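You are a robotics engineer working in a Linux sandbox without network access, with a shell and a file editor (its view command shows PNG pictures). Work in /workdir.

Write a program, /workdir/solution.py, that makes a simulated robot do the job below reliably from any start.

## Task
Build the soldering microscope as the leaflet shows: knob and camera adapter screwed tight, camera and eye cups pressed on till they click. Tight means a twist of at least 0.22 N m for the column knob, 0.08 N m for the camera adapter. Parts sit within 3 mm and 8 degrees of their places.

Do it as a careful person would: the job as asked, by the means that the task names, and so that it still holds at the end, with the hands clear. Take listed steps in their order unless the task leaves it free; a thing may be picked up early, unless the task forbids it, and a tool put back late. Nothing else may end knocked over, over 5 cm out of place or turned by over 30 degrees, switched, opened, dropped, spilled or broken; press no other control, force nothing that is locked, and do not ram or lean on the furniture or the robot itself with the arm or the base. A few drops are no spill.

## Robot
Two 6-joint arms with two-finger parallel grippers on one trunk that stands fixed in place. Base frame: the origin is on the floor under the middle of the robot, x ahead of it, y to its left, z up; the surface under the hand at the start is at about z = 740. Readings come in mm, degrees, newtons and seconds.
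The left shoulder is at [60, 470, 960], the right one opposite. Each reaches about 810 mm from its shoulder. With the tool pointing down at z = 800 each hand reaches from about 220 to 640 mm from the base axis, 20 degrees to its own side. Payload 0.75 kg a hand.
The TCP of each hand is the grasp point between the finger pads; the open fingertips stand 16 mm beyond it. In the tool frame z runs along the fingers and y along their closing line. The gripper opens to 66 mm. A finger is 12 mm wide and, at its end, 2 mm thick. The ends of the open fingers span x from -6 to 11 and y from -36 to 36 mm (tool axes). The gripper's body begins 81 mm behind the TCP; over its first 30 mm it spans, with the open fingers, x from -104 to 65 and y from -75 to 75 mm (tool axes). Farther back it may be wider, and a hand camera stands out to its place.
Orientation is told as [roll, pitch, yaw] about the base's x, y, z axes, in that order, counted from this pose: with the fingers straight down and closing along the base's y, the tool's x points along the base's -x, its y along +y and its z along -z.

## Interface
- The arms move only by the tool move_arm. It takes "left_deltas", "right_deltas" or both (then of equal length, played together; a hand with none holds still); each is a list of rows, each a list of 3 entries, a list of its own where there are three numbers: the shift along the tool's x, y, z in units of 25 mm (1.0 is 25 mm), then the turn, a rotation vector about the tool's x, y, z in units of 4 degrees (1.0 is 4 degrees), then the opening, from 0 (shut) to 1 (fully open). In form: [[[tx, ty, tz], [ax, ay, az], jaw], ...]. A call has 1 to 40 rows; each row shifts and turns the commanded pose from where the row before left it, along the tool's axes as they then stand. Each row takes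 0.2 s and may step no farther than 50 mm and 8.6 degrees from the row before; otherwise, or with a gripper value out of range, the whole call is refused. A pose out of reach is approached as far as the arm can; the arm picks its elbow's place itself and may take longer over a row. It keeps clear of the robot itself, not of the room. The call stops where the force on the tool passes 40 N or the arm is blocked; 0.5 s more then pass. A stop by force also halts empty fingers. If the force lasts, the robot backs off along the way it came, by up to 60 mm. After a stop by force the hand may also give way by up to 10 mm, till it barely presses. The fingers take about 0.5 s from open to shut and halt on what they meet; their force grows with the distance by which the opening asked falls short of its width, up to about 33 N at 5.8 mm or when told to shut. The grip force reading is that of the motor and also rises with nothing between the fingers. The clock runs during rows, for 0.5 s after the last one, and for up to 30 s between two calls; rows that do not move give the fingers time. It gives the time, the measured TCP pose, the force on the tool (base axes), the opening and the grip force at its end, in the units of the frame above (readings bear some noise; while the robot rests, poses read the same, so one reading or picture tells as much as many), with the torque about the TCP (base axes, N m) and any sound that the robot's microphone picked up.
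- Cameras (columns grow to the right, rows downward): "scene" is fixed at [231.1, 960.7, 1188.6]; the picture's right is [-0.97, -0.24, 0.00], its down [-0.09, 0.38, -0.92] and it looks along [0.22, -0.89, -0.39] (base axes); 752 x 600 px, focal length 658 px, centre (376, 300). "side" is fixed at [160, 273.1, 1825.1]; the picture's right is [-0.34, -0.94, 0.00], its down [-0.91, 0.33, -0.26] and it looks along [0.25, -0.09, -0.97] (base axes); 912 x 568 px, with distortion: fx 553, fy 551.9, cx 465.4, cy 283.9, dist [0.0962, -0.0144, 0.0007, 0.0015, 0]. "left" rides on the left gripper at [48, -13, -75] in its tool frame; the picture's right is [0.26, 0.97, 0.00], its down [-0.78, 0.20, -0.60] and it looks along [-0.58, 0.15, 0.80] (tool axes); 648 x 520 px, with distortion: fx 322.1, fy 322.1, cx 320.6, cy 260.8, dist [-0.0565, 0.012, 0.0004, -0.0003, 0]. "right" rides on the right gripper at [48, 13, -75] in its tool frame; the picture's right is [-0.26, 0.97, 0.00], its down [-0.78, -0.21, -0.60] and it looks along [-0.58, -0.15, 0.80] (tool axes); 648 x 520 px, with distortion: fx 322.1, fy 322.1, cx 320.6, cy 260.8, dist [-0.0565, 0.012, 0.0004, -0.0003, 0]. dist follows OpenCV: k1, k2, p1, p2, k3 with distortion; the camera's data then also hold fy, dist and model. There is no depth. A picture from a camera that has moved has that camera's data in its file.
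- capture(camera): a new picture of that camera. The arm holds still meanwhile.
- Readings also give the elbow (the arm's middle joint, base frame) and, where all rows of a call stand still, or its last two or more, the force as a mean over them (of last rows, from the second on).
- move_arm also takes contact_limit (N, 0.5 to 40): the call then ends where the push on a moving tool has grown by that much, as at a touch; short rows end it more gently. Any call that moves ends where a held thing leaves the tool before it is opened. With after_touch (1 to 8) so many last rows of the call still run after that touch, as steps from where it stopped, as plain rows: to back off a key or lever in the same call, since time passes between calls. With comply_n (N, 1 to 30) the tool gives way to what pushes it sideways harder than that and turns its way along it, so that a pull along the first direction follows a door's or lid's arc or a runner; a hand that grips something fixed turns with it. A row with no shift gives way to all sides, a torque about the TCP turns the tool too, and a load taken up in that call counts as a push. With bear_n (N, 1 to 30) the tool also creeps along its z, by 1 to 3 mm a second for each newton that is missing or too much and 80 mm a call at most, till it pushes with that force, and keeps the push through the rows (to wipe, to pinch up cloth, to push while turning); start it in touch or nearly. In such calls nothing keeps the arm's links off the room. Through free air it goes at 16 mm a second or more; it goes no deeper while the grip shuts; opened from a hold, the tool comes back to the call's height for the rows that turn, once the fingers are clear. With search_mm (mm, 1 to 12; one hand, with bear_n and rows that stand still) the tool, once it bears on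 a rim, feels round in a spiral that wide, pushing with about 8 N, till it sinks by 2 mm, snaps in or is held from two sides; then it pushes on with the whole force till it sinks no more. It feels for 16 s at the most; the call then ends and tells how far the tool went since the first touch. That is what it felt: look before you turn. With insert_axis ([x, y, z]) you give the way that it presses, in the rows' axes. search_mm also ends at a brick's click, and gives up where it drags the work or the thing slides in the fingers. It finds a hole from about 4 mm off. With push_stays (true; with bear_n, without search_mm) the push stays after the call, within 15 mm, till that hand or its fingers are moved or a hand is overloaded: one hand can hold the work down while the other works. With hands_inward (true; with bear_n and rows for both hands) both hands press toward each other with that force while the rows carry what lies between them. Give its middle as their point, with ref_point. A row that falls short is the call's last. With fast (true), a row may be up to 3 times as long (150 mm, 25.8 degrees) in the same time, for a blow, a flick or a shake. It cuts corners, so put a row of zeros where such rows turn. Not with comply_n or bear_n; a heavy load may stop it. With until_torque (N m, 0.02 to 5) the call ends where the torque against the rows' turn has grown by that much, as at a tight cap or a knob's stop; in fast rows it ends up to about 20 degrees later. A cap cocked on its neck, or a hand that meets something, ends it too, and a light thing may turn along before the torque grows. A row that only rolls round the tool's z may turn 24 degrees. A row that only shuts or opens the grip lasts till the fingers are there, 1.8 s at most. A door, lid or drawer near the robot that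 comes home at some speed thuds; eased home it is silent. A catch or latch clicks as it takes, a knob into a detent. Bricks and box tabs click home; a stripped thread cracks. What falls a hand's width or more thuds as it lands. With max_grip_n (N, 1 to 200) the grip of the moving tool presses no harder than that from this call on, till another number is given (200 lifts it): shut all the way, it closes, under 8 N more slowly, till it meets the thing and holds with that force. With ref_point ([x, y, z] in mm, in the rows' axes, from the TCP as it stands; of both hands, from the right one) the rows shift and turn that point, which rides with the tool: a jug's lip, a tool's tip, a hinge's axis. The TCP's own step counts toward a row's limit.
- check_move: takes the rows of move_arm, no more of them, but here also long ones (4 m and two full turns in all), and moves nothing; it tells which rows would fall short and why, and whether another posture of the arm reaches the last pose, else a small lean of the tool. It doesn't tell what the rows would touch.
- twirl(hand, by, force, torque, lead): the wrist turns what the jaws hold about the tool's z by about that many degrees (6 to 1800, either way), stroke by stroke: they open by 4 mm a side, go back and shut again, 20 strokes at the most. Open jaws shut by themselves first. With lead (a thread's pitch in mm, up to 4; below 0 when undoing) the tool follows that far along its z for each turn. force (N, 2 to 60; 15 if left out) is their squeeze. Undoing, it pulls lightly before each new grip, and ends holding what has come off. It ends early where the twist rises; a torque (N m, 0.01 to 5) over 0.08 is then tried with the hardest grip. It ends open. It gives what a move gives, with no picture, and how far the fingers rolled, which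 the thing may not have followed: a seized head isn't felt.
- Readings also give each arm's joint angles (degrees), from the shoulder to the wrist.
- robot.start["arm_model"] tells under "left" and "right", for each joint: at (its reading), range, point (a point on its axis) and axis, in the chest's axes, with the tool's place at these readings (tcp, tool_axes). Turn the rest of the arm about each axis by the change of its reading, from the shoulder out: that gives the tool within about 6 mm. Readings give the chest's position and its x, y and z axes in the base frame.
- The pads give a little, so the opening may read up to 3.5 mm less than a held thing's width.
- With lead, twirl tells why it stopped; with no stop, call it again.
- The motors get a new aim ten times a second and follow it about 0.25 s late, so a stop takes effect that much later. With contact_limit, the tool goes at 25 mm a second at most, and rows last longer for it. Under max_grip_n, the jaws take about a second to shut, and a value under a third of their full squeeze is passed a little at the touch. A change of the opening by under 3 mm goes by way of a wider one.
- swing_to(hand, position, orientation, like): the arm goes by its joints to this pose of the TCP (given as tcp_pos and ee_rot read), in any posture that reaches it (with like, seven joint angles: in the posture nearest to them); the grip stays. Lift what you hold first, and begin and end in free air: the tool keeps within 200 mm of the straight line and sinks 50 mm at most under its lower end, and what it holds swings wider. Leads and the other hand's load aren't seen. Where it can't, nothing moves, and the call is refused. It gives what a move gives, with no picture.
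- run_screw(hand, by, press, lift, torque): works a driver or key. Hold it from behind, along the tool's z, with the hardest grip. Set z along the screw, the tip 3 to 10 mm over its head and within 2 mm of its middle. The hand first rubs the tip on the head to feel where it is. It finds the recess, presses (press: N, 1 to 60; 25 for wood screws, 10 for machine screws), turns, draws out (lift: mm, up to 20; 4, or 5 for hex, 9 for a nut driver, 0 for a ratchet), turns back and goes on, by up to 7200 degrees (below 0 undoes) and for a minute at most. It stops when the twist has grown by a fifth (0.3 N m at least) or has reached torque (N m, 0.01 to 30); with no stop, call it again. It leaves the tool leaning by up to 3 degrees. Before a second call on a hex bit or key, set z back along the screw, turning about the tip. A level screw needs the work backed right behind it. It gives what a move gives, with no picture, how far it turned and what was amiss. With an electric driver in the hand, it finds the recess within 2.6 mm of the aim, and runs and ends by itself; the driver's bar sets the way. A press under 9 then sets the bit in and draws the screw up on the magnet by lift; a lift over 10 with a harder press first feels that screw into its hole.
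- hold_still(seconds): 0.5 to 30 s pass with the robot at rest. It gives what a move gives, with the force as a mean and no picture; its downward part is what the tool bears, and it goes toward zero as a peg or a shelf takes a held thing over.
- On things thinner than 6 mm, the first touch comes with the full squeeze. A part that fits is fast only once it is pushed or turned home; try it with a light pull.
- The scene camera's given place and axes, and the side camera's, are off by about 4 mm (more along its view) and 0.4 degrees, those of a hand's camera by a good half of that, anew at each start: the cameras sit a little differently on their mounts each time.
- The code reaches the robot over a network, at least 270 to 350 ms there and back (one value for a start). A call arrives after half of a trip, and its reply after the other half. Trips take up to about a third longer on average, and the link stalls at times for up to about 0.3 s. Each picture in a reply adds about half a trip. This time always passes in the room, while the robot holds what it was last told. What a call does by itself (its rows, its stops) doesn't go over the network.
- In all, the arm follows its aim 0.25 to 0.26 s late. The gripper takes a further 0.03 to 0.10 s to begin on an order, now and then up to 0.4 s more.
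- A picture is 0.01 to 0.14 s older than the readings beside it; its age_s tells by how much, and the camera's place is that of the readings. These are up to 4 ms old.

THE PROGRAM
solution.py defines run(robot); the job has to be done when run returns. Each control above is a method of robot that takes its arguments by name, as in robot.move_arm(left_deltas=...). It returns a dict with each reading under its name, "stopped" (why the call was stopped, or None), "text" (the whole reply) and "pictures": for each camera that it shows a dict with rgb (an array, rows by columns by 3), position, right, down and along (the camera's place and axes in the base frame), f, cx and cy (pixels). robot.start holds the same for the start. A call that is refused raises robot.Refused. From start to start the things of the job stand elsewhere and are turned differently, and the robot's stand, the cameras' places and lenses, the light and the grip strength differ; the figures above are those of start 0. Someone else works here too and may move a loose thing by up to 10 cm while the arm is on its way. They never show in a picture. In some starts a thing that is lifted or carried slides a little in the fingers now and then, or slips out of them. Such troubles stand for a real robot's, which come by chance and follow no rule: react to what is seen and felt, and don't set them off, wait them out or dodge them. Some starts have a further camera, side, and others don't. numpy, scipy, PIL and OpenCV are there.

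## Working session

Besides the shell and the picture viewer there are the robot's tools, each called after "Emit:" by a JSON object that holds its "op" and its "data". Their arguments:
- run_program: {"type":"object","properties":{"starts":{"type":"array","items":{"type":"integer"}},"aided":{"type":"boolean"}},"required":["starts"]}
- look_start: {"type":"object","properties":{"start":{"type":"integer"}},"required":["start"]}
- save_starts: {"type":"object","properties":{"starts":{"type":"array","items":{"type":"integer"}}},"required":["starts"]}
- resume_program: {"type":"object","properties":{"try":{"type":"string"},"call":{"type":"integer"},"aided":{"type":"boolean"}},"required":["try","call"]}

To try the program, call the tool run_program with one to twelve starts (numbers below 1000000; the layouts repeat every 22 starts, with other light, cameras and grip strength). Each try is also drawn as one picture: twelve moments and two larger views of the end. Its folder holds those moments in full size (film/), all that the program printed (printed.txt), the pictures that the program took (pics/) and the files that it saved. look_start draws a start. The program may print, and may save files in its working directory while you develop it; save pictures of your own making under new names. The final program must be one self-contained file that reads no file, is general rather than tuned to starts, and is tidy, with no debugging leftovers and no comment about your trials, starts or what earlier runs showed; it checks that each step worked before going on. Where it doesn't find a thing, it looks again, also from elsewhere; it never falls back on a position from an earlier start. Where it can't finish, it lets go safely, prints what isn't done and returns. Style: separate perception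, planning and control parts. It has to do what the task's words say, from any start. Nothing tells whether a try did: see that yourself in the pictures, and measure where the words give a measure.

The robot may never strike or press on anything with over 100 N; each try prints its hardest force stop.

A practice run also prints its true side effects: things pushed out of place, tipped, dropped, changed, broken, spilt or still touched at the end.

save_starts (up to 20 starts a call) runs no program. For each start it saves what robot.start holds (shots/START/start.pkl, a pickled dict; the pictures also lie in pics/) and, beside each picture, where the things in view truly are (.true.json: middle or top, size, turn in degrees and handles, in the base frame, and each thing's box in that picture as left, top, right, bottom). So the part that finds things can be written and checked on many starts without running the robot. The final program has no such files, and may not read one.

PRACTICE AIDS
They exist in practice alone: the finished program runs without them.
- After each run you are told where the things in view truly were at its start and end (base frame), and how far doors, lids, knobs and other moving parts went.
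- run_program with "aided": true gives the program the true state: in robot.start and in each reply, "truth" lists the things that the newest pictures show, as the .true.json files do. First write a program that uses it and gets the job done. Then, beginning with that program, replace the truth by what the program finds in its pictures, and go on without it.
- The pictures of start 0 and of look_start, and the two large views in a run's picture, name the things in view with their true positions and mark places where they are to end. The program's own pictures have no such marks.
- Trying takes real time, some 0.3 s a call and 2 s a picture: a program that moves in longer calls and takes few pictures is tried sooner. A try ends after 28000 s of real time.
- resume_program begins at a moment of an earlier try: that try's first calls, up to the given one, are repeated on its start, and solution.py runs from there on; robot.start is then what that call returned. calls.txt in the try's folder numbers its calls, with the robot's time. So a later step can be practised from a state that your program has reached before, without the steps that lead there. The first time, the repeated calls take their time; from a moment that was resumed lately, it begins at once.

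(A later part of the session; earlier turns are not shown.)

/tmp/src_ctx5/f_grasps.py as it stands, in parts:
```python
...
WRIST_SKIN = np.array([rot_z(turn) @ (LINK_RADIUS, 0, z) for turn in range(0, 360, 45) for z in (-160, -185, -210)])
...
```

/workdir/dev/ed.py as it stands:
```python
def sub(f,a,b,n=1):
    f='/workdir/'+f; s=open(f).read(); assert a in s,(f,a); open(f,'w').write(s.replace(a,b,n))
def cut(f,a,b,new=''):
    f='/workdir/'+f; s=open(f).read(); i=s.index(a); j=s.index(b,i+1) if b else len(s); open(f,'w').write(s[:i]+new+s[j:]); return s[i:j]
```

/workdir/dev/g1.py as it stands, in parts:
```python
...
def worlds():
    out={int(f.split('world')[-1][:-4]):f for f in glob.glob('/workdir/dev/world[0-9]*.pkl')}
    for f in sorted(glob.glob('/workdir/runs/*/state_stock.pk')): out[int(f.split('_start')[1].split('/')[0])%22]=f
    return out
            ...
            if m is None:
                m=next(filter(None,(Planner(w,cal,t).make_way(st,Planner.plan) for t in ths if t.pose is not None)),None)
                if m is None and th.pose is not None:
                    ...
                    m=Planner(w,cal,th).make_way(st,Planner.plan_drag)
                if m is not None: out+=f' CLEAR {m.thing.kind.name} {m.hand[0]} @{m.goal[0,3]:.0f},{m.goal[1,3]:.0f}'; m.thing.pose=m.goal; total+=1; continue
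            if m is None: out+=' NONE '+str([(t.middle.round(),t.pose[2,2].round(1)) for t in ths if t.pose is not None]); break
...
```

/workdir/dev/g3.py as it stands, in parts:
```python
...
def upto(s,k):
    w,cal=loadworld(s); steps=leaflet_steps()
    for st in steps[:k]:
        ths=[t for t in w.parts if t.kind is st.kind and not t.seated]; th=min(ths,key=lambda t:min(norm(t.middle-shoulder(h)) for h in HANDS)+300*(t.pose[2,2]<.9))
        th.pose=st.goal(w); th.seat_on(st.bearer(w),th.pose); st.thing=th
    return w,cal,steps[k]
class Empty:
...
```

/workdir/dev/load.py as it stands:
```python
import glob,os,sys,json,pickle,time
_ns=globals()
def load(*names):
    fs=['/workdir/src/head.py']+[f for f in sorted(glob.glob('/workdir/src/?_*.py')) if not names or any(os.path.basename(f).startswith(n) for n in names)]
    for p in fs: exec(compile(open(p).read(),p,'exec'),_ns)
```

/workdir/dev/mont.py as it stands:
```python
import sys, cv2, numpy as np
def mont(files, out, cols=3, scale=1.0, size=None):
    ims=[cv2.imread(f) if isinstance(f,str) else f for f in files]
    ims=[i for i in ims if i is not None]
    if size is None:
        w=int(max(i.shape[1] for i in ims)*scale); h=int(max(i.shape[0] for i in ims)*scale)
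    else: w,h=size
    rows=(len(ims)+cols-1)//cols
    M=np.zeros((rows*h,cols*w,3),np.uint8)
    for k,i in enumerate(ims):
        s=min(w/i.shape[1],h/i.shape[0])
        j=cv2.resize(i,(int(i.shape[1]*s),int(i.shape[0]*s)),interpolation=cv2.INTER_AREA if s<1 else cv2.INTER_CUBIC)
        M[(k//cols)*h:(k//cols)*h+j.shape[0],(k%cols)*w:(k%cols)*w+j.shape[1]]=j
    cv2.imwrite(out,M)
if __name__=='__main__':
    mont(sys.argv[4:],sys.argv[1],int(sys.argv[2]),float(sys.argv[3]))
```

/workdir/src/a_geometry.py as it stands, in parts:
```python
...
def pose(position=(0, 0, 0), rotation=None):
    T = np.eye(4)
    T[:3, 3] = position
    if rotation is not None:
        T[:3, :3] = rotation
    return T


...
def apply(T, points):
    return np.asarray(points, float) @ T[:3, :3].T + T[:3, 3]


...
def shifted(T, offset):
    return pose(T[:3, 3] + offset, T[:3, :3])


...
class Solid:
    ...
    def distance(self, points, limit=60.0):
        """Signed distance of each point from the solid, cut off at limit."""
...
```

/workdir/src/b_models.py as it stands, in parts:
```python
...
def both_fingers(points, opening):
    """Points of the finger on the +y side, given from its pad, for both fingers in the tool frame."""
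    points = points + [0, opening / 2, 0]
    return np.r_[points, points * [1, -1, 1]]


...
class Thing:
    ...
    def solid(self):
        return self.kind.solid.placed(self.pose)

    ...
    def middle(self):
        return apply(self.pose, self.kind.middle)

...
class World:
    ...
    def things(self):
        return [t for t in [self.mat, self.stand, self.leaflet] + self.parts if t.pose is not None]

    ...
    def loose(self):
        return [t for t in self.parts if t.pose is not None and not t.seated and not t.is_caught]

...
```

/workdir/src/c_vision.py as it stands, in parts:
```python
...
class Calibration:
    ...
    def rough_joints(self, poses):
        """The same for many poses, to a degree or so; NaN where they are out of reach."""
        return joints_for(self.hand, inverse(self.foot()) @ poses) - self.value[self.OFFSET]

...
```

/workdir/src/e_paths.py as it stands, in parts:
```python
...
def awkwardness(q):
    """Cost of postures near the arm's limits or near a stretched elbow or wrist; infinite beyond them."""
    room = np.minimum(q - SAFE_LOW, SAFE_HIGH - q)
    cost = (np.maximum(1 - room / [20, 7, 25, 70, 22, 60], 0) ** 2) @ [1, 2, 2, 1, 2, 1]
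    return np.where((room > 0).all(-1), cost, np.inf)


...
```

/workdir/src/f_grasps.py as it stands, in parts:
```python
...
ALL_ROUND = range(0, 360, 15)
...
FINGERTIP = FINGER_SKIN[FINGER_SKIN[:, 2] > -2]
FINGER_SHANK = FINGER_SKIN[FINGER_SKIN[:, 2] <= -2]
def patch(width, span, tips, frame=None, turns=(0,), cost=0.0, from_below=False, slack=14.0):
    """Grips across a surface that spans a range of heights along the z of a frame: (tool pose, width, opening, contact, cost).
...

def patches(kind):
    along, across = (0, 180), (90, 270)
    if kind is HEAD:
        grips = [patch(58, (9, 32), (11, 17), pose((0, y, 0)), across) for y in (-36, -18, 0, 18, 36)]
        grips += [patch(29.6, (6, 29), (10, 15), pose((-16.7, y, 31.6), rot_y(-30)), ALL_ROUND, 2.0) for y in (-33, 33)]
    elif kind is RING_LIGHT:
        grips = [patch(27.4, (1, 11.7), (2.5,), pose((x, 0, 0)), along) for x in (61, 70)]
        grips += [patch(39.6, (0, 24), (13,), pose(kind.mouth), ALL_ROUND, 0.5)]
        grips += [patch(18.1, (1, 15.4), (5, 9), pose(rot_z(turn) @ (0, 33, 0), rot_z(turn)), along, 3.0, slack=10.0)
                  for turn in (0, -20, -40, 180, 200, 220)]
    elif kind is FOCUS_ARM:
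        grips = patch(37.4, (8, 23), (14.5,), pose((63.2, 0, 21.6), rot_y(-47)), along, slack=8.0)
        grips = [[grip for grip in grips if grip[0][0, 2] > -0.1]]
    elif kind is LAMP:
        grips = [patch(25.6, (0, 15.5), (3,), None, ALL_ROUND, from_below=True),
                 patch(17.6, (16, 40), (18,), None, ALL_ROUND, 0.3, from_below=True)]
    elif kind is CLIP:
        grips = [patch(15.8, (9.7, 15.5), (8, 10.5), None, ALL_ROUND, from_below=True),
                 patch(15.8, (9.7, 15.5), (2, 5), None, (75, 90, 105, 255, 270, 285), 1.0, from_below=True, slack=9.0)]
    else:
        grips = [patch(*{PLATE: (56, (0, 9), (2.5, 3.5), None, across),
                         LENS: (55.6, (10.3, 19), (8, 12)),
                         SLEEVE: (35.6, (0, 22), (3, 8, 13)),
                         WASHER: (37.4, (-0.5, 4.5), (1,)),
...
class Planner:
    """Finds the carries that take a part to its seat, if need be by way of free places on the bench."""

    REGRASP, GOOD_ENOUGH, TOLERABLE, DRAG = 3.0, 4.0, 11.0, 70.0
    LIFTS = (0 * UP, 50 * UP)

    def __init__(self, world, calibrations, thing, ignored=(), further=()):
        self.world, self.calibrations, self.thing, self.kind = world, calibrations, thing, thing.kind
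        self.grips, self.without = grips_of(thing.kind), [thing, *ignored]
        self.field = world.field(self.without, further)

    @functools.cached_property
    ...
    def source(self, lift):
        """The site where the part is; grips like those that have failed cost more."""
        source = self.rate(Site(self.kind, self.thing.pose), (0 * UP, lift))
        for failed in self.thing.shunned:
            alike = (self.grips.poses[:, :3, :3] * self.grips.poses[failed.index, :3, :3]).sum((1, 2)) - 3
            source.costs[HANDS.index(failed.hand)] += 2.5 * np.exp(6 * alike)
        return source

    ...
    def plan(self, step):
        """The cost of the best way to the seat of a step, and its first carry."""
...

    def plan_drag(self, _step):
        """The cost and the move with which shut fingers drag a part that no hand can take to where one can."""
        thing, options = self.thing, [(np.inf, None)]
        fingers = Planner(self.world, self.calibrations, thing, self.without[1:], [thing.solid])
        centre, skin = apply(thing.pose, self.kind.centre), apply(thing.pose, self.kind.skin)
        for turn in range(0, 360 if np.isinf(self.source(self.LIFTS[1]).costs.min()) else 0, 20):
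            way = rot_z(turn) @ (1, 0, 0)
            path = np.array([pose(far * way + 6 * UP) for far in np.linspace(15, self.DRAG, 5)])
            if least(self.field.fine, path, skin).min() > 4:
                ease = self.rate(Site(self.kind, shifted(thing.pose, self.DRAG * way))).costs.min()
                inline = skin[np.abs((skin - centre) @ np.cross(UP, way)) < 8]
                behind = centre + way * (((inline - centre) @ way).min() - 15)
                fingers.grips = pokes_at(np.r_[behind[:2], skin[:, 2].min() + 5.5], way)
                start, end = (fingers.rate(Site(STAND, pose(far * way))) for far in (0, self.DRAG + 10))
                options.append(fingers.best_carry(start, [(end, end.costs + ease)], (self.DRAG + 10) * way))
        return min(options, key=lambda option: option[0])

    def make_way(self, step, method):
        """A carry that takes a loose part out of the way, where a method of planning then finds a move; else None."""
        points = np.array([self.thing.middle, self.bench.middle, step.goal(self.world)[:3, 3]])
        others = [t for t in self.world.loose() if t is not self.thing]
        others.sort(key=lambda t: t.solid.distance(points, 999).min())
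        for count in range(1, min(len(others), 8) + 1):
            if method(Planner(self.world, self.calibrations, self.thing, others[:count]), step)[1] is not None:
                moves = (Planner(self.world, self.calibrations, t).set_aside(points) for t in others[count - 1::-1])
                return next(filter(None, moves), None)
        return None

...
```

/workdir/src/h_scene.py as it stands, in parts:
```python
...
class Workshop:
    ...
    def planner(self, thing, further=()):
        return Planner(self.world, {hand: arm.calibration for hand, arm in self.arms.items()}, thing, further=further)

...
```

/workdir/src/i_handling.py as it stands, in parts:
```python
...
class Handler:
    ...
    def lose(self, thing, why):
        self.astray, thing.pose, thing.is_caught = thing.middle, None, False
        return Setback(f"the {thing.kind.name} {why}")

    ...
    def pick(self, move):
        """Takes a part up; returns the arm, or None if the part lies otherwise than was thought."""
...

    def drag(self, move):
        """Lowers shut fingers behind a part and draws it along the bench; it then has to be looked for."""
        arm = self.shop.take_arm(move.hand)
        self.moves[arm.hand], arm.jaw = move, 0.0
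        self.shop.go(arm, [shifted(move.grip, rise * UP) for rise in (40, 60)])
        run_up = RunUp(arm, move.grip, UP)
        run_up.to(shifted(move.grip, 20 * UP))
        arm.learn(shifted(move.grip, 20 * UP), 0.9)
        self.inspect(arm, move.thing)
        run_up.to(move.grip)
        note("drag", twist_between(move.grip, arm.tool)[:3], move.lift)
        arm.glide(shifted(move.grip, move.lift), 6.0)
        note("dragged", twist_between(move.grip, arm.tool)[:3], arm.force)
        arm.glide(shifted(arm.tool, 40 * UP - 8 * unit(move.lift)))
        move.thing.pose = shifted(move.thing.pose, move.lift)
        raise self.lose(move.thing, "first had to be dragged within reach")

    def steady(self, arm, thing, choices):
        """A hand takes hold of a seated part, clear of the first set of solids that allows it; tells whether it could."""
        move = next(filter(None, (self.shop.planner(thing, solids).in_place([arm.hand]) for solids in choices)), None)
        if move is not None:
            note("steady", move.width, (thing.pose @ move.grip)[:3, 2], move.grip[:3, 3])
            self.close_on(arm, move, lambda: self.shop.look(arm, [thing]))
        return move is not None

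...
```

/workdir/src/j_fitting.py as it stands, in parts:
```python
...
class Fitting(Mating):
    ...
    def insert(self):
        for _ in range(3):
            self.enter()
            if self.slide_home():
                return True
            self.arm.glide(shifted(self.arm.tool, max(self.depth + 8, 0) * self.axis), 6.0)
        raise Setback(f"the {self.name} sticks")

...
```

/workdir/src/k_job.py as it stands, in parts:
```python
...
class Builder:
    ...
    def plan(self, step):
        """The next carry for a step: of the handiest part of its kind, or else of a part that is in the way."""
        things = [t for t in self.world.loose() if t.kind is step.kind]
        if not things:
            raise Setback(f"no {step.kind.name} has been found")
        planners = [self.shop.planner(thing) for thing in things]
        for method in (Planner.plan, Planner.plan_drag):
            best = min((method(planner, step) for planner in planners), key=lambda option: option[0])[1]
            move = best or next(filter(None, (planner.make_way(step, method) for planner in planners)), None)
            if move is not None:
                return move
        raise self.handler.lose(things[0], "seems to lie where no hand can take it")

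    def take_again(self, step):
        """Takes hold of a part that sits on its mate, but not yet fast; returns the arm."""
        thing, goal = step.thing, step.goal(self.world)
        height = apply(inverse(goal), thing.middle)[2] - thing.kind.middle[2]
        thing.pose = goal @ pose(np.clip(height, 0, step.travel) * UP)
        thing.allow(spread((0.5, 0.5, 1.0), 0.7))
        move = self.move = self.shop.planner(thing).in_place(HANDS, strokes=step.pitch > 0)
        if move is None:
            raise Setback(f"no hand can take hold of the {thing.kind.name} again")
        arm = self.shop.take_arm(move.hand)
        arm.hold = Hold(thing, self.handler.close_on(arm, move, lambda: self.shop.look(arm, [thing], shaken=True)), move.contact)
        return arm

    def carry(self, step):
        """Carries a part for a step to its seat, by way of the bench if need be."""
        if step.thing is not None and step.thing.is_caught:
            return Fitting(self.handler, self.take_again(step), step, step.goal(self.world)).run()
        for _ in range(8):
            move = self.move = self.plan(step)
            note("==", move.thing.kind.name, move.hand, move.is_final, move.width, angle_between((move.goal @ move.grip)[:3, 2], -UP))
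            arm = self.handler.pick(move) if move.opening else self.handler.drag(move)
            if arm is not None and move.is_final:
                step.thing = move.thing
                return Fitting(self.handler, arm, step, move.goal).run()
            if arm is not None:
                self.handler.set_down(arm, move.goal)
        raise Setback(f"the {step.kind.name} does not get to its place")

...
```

```bash
cd /workdir && cp -r src /tmp/src_with_drag && cat > /tmp/e8.py <<'E'
import sys; sys.path.insert(0,'/workdir/dev')
from ed import *
f='src/f_grasps.py'
cut(f,'    def plan_drag(self, _step):','    def make_way(self')
sub(f,'''    def make_way(self, step, method):
        """A carry that takes a loose part out of the way, where a method of planning then finds a move; else None."""''','''    def make_way(self, step):
        """A carry that takes a loose part out of the way, where that opens a way to the seat; else None."""''')
sub(f,'if method(Planner(self.world, self.calibrations, self.thing, others[:count]), step)[1] is not None:','if Planner(self.world, self.calibrations, self.thing, others[:count]).plan(step)[1] is not None:')
sub(f,'REGRASP, GOOD_ENOUGH, TOLERABLE, DRAG = 3.0, 4.0, 11.0, 70.0','REGRASP, GOOD_ENOUGH, TOLERABLE = 3.0, 4.0, 11.0')
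sub(f,'''patch(17.6, (16, 40), (18,), None, ALL_ROUND, 0.3, from_below=True)]''','''patch(17.6, (16, 40), (18,), None, ALL_ROUND, 0.3, from_below=True),
                 by_the_tips(patch(17.6, (16, 40), (21, 24), None, range(5, 360, 10), from_below=True, slack=8.0))]''')
sub(f,'''def patches(kind):''','''def by_the_tips(grips):
    """Those of some grips that come square at a slim part, drawn back till the fingers barely pass its middle."""
    return [(tool @ pose((contact[2] - 16) * UP), width, opening, contact * [1, 1, 0] + 15.5 * UP, cost + 3)
            for tool, width, opening, contact, cost in grips if abs(tool[2, 2]) < 0.4 and 12 < contact[2] < 15]


def patches(kind):''')
f='src/i_handling.py'
cut(f,'    def drag(self, move):','    def steady(self')
f='src/k_job.py'
cut(f,'''        planners = [self.shop.planner(thing) for thing in things]''','    def take_again(self, step):','''        planners = [self.shop.planner(thing) for thing in things]
        move = min((planner.plan(step) for planner in planners), key=lambda option: option[0])[1]
        move = move or next(filter(None, (planner.make_way(step) for planner in planners)), None)
        if move is None:
            raise self.handler.lose(things[0], "seems to lie where no hand can take it")
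        return move

''')
sub(f,'self.handler.pick(move) if move.opening else self.handler.drag(move)','self.handler.pick(move)')
cut('dev/g1.py',"                m=next(filter(None,(Planner(w,cal,t).make_way","                if m is not None: out+=f' CLEAR",'''                m=next(filter(None,(Planner(w,cal,t).make_way(st) for t in ths if t.pose is not None)),None)
''')
E
python /tmp/e8.py; cat > /tmp/a.py <<'E'
import sys; sys.path.insert(0,'/workdir/dev')
from g3 import *
w,cal,st=upto(11,4)
th=[t for t in w.parts if t.kind is LAMP and not t.seated][0]
P=Planner(w,cal,th,w.loose()); P.field=Empty()
s=P.source(50*UP); g=P.grips; print(len(g))
for i in np.argsort(s.costs[1]):
    if not np.isfinite(s.costs[1,i]): break
    T=s.pose@g.poses[i]; o=g.openings[i]
    parts={'tip':both_fingers(FINGERTIP,o),'shank':both_fingers(FINGER_SHANK,o),'body':BODY_SKIN,'wrist':WRIST_SKIN}
    def room(solid):
        return min((float((solid.distance(apply(T,p))/np.minimum(5.2-.16*p[:,2],18)).min()),k) for k,p in parts.items())
    R={k:room(so) for k,so in (('table',TABLE),('mat',w.mat.solid),('stand',w.stand.solid),('leaf',w.leaflet.solid))}
    if R['stand'][0]<0 or R['table'][0]<-.5: continue
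    print(f' w{g.widths[i]:.0f} o{o:.0f} c{s.costs[1,i]:.1f} z',T[:3,2],'y',T[:3,1],g.contacts[i],{k:(round(v[0],1),v[1]) for k,v in R.items() if v[0]<.9})
E
python /tmp/a.py
```

```text
3534
```

```bash
cd /workdir && cat > /tmp/a.py <<'E'
import sys; sys.path.insert(0,'/workdir/dev')
from g3 import *
w,cal,st=upto(11,4)
th=[t for t in w.parts if t.kind is LAMP and not t.seated][0]
G=by_the_tips(patch(17.6, (16, 40), (21, 24), None, range(5, 360, 10), from_below=True, slack=8.0)); print(len(G))
G2=by_the_tips(patch(25.6, (0, 15.5), (1,3), None, range(5, 360, 10), from_below=True, slack=8.0)); print(len(G2))
for tool,width,o,contact,cost in G+G2:
    T=th.pose@tool
    if T[2,2]>-.4 or T[1,2]<.3: continue
    Q=cal['right'].rough_joints(np.array([T,shifted(T,50*UP),T@pose(-40*UP)]))
    if np.isnan(Q).any(): continue
    parts={'tip':both_fingers(FINGERTIP,o),'shank':both_fingers(FINGER_SHANK,o),'body':BODY_SKIN,'wrist':WRIST_SKIN}
    def room(solid):
        return min((round(float((solid.distance(apply(T,p))).min()),1),k) for k,p in parts.items())
    R={k:room(so) for k,so in (('table',TABLE),('mat',w.mat.solid),('stand',w.stand.solid),('self',th.solid))}
    if R['stand'][0]>-2 and R['table'][0]>-1.5: print(width,apply(tool,contact).round(1),T[:3,2],T[2,0].round(1),Q[:,1].round(),Q[:,2].round(),awkwardness(Q).max().round(1),R)
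E
python /tmp/a.py
```

```text
864
864
17.6 [ 0.4 -0.3 28.6] [ 0.2   0.81 -0.55] 0.1 [75. 68. 66.] [37. 41. 51.] inf {'table': (-0.8, 'tip'), 'mat': (-1.8, 'body'), 'stand': (16.5, 'body'), 'self': (3.1, 'tip')}
17.6 [ 0.3 -0.3 28.6] [ 0.2   0.71 -0.68] 0.1 [74. 68. 65.] [33. 36. 48.] inf {'table': (0.7, 'tip'), 'mat': (14.9, 'shank'), 'stand': (28.3, 'body'), 'self': (3.1, 'tip')}
17.6 [ 0.3 -0.4 28.6] [ 0.2   0.59 -0.78] 0.2 [77. 71. 65.] [24. 26. 42.] inf {'table': (2.5, 'tip'), 'mat': (22.1, 'shank'), 'stand': (24.8, 'body'), 'self': (3.0, 'tip')}
17.6 [ 0.4 -0.3 25.6] [ 0.2   0.81 -0.55] 0.1 [74. 67. 66.] [39. 43. 52.] inf {'table': (-0.5, 'tip'), 'mat': (-1.5, 'body'), 'stand': (16.8, 'body'), 'self': (2.8, 'tip')}
17.6 [ 0.3 -0.3 25.6] [ 0.2   0.71 -0.68] 0.1 [73. 67. 64.] [36. 38. 49.] inf {'table': (1.0, 'tip'), 'mat': (14.1, 'shank'), 'stand': (25.8, 'shank'), 'self': (2.8, 'tip')}
17.6 [ 0.3 -0.4 25.6] [ 0.2   0.59 -0.78] 0.2 [74. 69. 64.] [28. 30. 44.] inf {'table': (2.8, 'tip'), 'mat': (20.5, 'shank'), 'stand': (25.0, 'body'), 'self': (2.8, 'tip')}
17.6 [ 0.4 -0.3 29.2] [ 0.2   0.81 -0.55] -0.1 [78. 70. 68.] [31. 36. 47.] inf {'table': (-1.1, 'tip'), 'mat': (-1.3, 'body'), 'stand': (6.4, 'body'), 'self': (3.4, 'tip')}
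17.6 [ 0.3 -0.3 29.2] [ 0.2   0.71 -0.68] -0.1 [78. 71. 66.] [26. 30. 44.] inf {'table': (-0.0, 'tip'), 'mat': (13.4, 'shank'), 'stand': (17.3, 'body'), 'self': (2.9, 'tip')}
17.6 [ 0.4 -0.3 26.2] [ 0.2   0.81 -0.55] -0.1 [76. 69. 67.] [34. 39. 49.] inf {'table': (-0.8, 'tip'), 'mat': (-1.0, 'body'), 'stand': (6.7, 'body'), 'self': (3.1, 'tip')}
17.6 [ 0.3 -0.3 26.2] [ 0.2   0.71 -0.68] -0.1 [76. 69. 65.] [30. 33. 45.] inf {'table': (0.3, 'tip'), 'mat': (11.9, 'shank'), 'stand': (17.6, 'body'), 'self': (3.1, 'tip')}
17.6 [ 0.3 -0.4 26.2] [ 0.2   0.59 -0.78] -0.2 [81. 74. 66.] [15. 19. 39.] inf {'table': (1.7, 'tip'), 'mat': (22.0, 'shank'), 'stand': (15.7, 'body'), 'self': (3.1, 'tip')}
25.6 [ 0.3 -0.3  8.1] [ 0.2   0.71 -0.68] 0.1 [67. 61. 59.] [48. 50. 58.] inf {'table': (-0.2, 'tip'), 'mat': (3.1, 'shank'), 'stand': (9.3, 'shank'), 'self': (4.3, 'tip')}
25.6 [ 0.3 -0.4  8.1] [ 0.2   0.59 -0.78] 0.2 [67. 62. 59.] [43. 44. 54.] inf {'table': (2.1, 'tip'), 'mat': (8.3, 'shank'), 'stand': (12.4, 'body'), 'self': (4.3, 'tip')}
25.6 [ 0.2 -0.4  8.1] [ 0.21  0.45 -0.87] 0.2 [69. 64. 60.] [35. 34. 47.] inf {'table': (4.4, 'tip'), 'mat': (12.1, 'shank'), 'stand': (12.5, 'body'), 'self': (4.3, 'tip')}
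25.6 [ 0.3 -0.3  6.3] [ 0.2   0.71 -0.68] 0.1 [66. 60. 59.] [49. 51. 59.] inf {'table': (-0.0, 'tip'), 'mat': (1.7, 'shank'), 'stand': (7.4, 'shank'), 'self': (4.3, 'tip')}
25.6 [ 0.3 -0.4  6.3] [ 0.2   0.59 -0.78] 0.2 [66. 61. 58.] [44. 45. 55.] inf {'table': (2.3, 'tip'), 'mat': (7.4, 'shank'), 'stand': (10.7, 'body'), 'self': (4.3, 'tip')}
25.6 [ 0.2 -0.4  6.3] [ 0.21  0.45 -0.87] 0.2 [68. 64. 59.] [37. 36. 48.] inf {'table': (4.6, 'tip'), 'mat': (10.8, 'shank'), 'stand': (10.7, 'body'), 'self': (4.3, 'tip')}
25.6 [ 0.3 -0.3  8.7] [ 0.2   0.71 -0.68] -0.1 [69. 63. 61.] [44. 46. 55.] 2.2 {'table': (-0.9, 'tip'), 'mat': (4.7, 'shank'), 'stand': (10.6, 'shank'), 'self': (4.2, 'tip')}
25.6 [ 0.3 -0.4  8.7] [ 0.2   0.59 -0.78] -0.2 [69. 64. 60.] [39. 39. 50.] 2.9 {'table': (1.0, 'tip'), 'mat': (10.5, 'shank'), 'stand': (10.7, 'body'), 'self': (4.2, 'tip')}
25.6 [ 0.2 -0.4  8.7] [ 0.21  0.45 -0.87] -0.2 [72. 68. 62.] [28. 28. 42.] inf {'table': (3.2, 'tip'), 'mat': (14.6, 'shank'), 'stand': (-0.5, 'body'), 'self': (4.2, 'tip')}
25.6 [ 0.3 -0.3  6.7] [ 0.2   0.71 -0.68] -0.1 [68. 62. 60.] [45. 47. 56.] 1.8 {'table': (-0.7, 'tip'), 'mat': (3.6, 'shank'), 'stand': (8.8, 'shank'), 'self': (4.2, 'tip')}
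25.6 [ 0.3 -0.4  6.7] [ 0.2   0.59 -0.78] -0.2 [68. 63. 60.] [40. 41. 51.] 2.4 {'table': (1.2, 'tip'), 'mat': (9.1, 'shank'), 'stand': (10.8, 'body'), 'self': (4.2, 'tip')}
25.6 [ 0.2 -0.4  6.7] [ 0.21  0.45 -0.87] -0.2 [71. 67. 61.] [31. 30. 44.] inf {'table': (3.4, 'tip'), 'mat': (12.9, 'tip'), 'stand': (-0.4, 'body'), 'self': (4.2, 'tip')}
```

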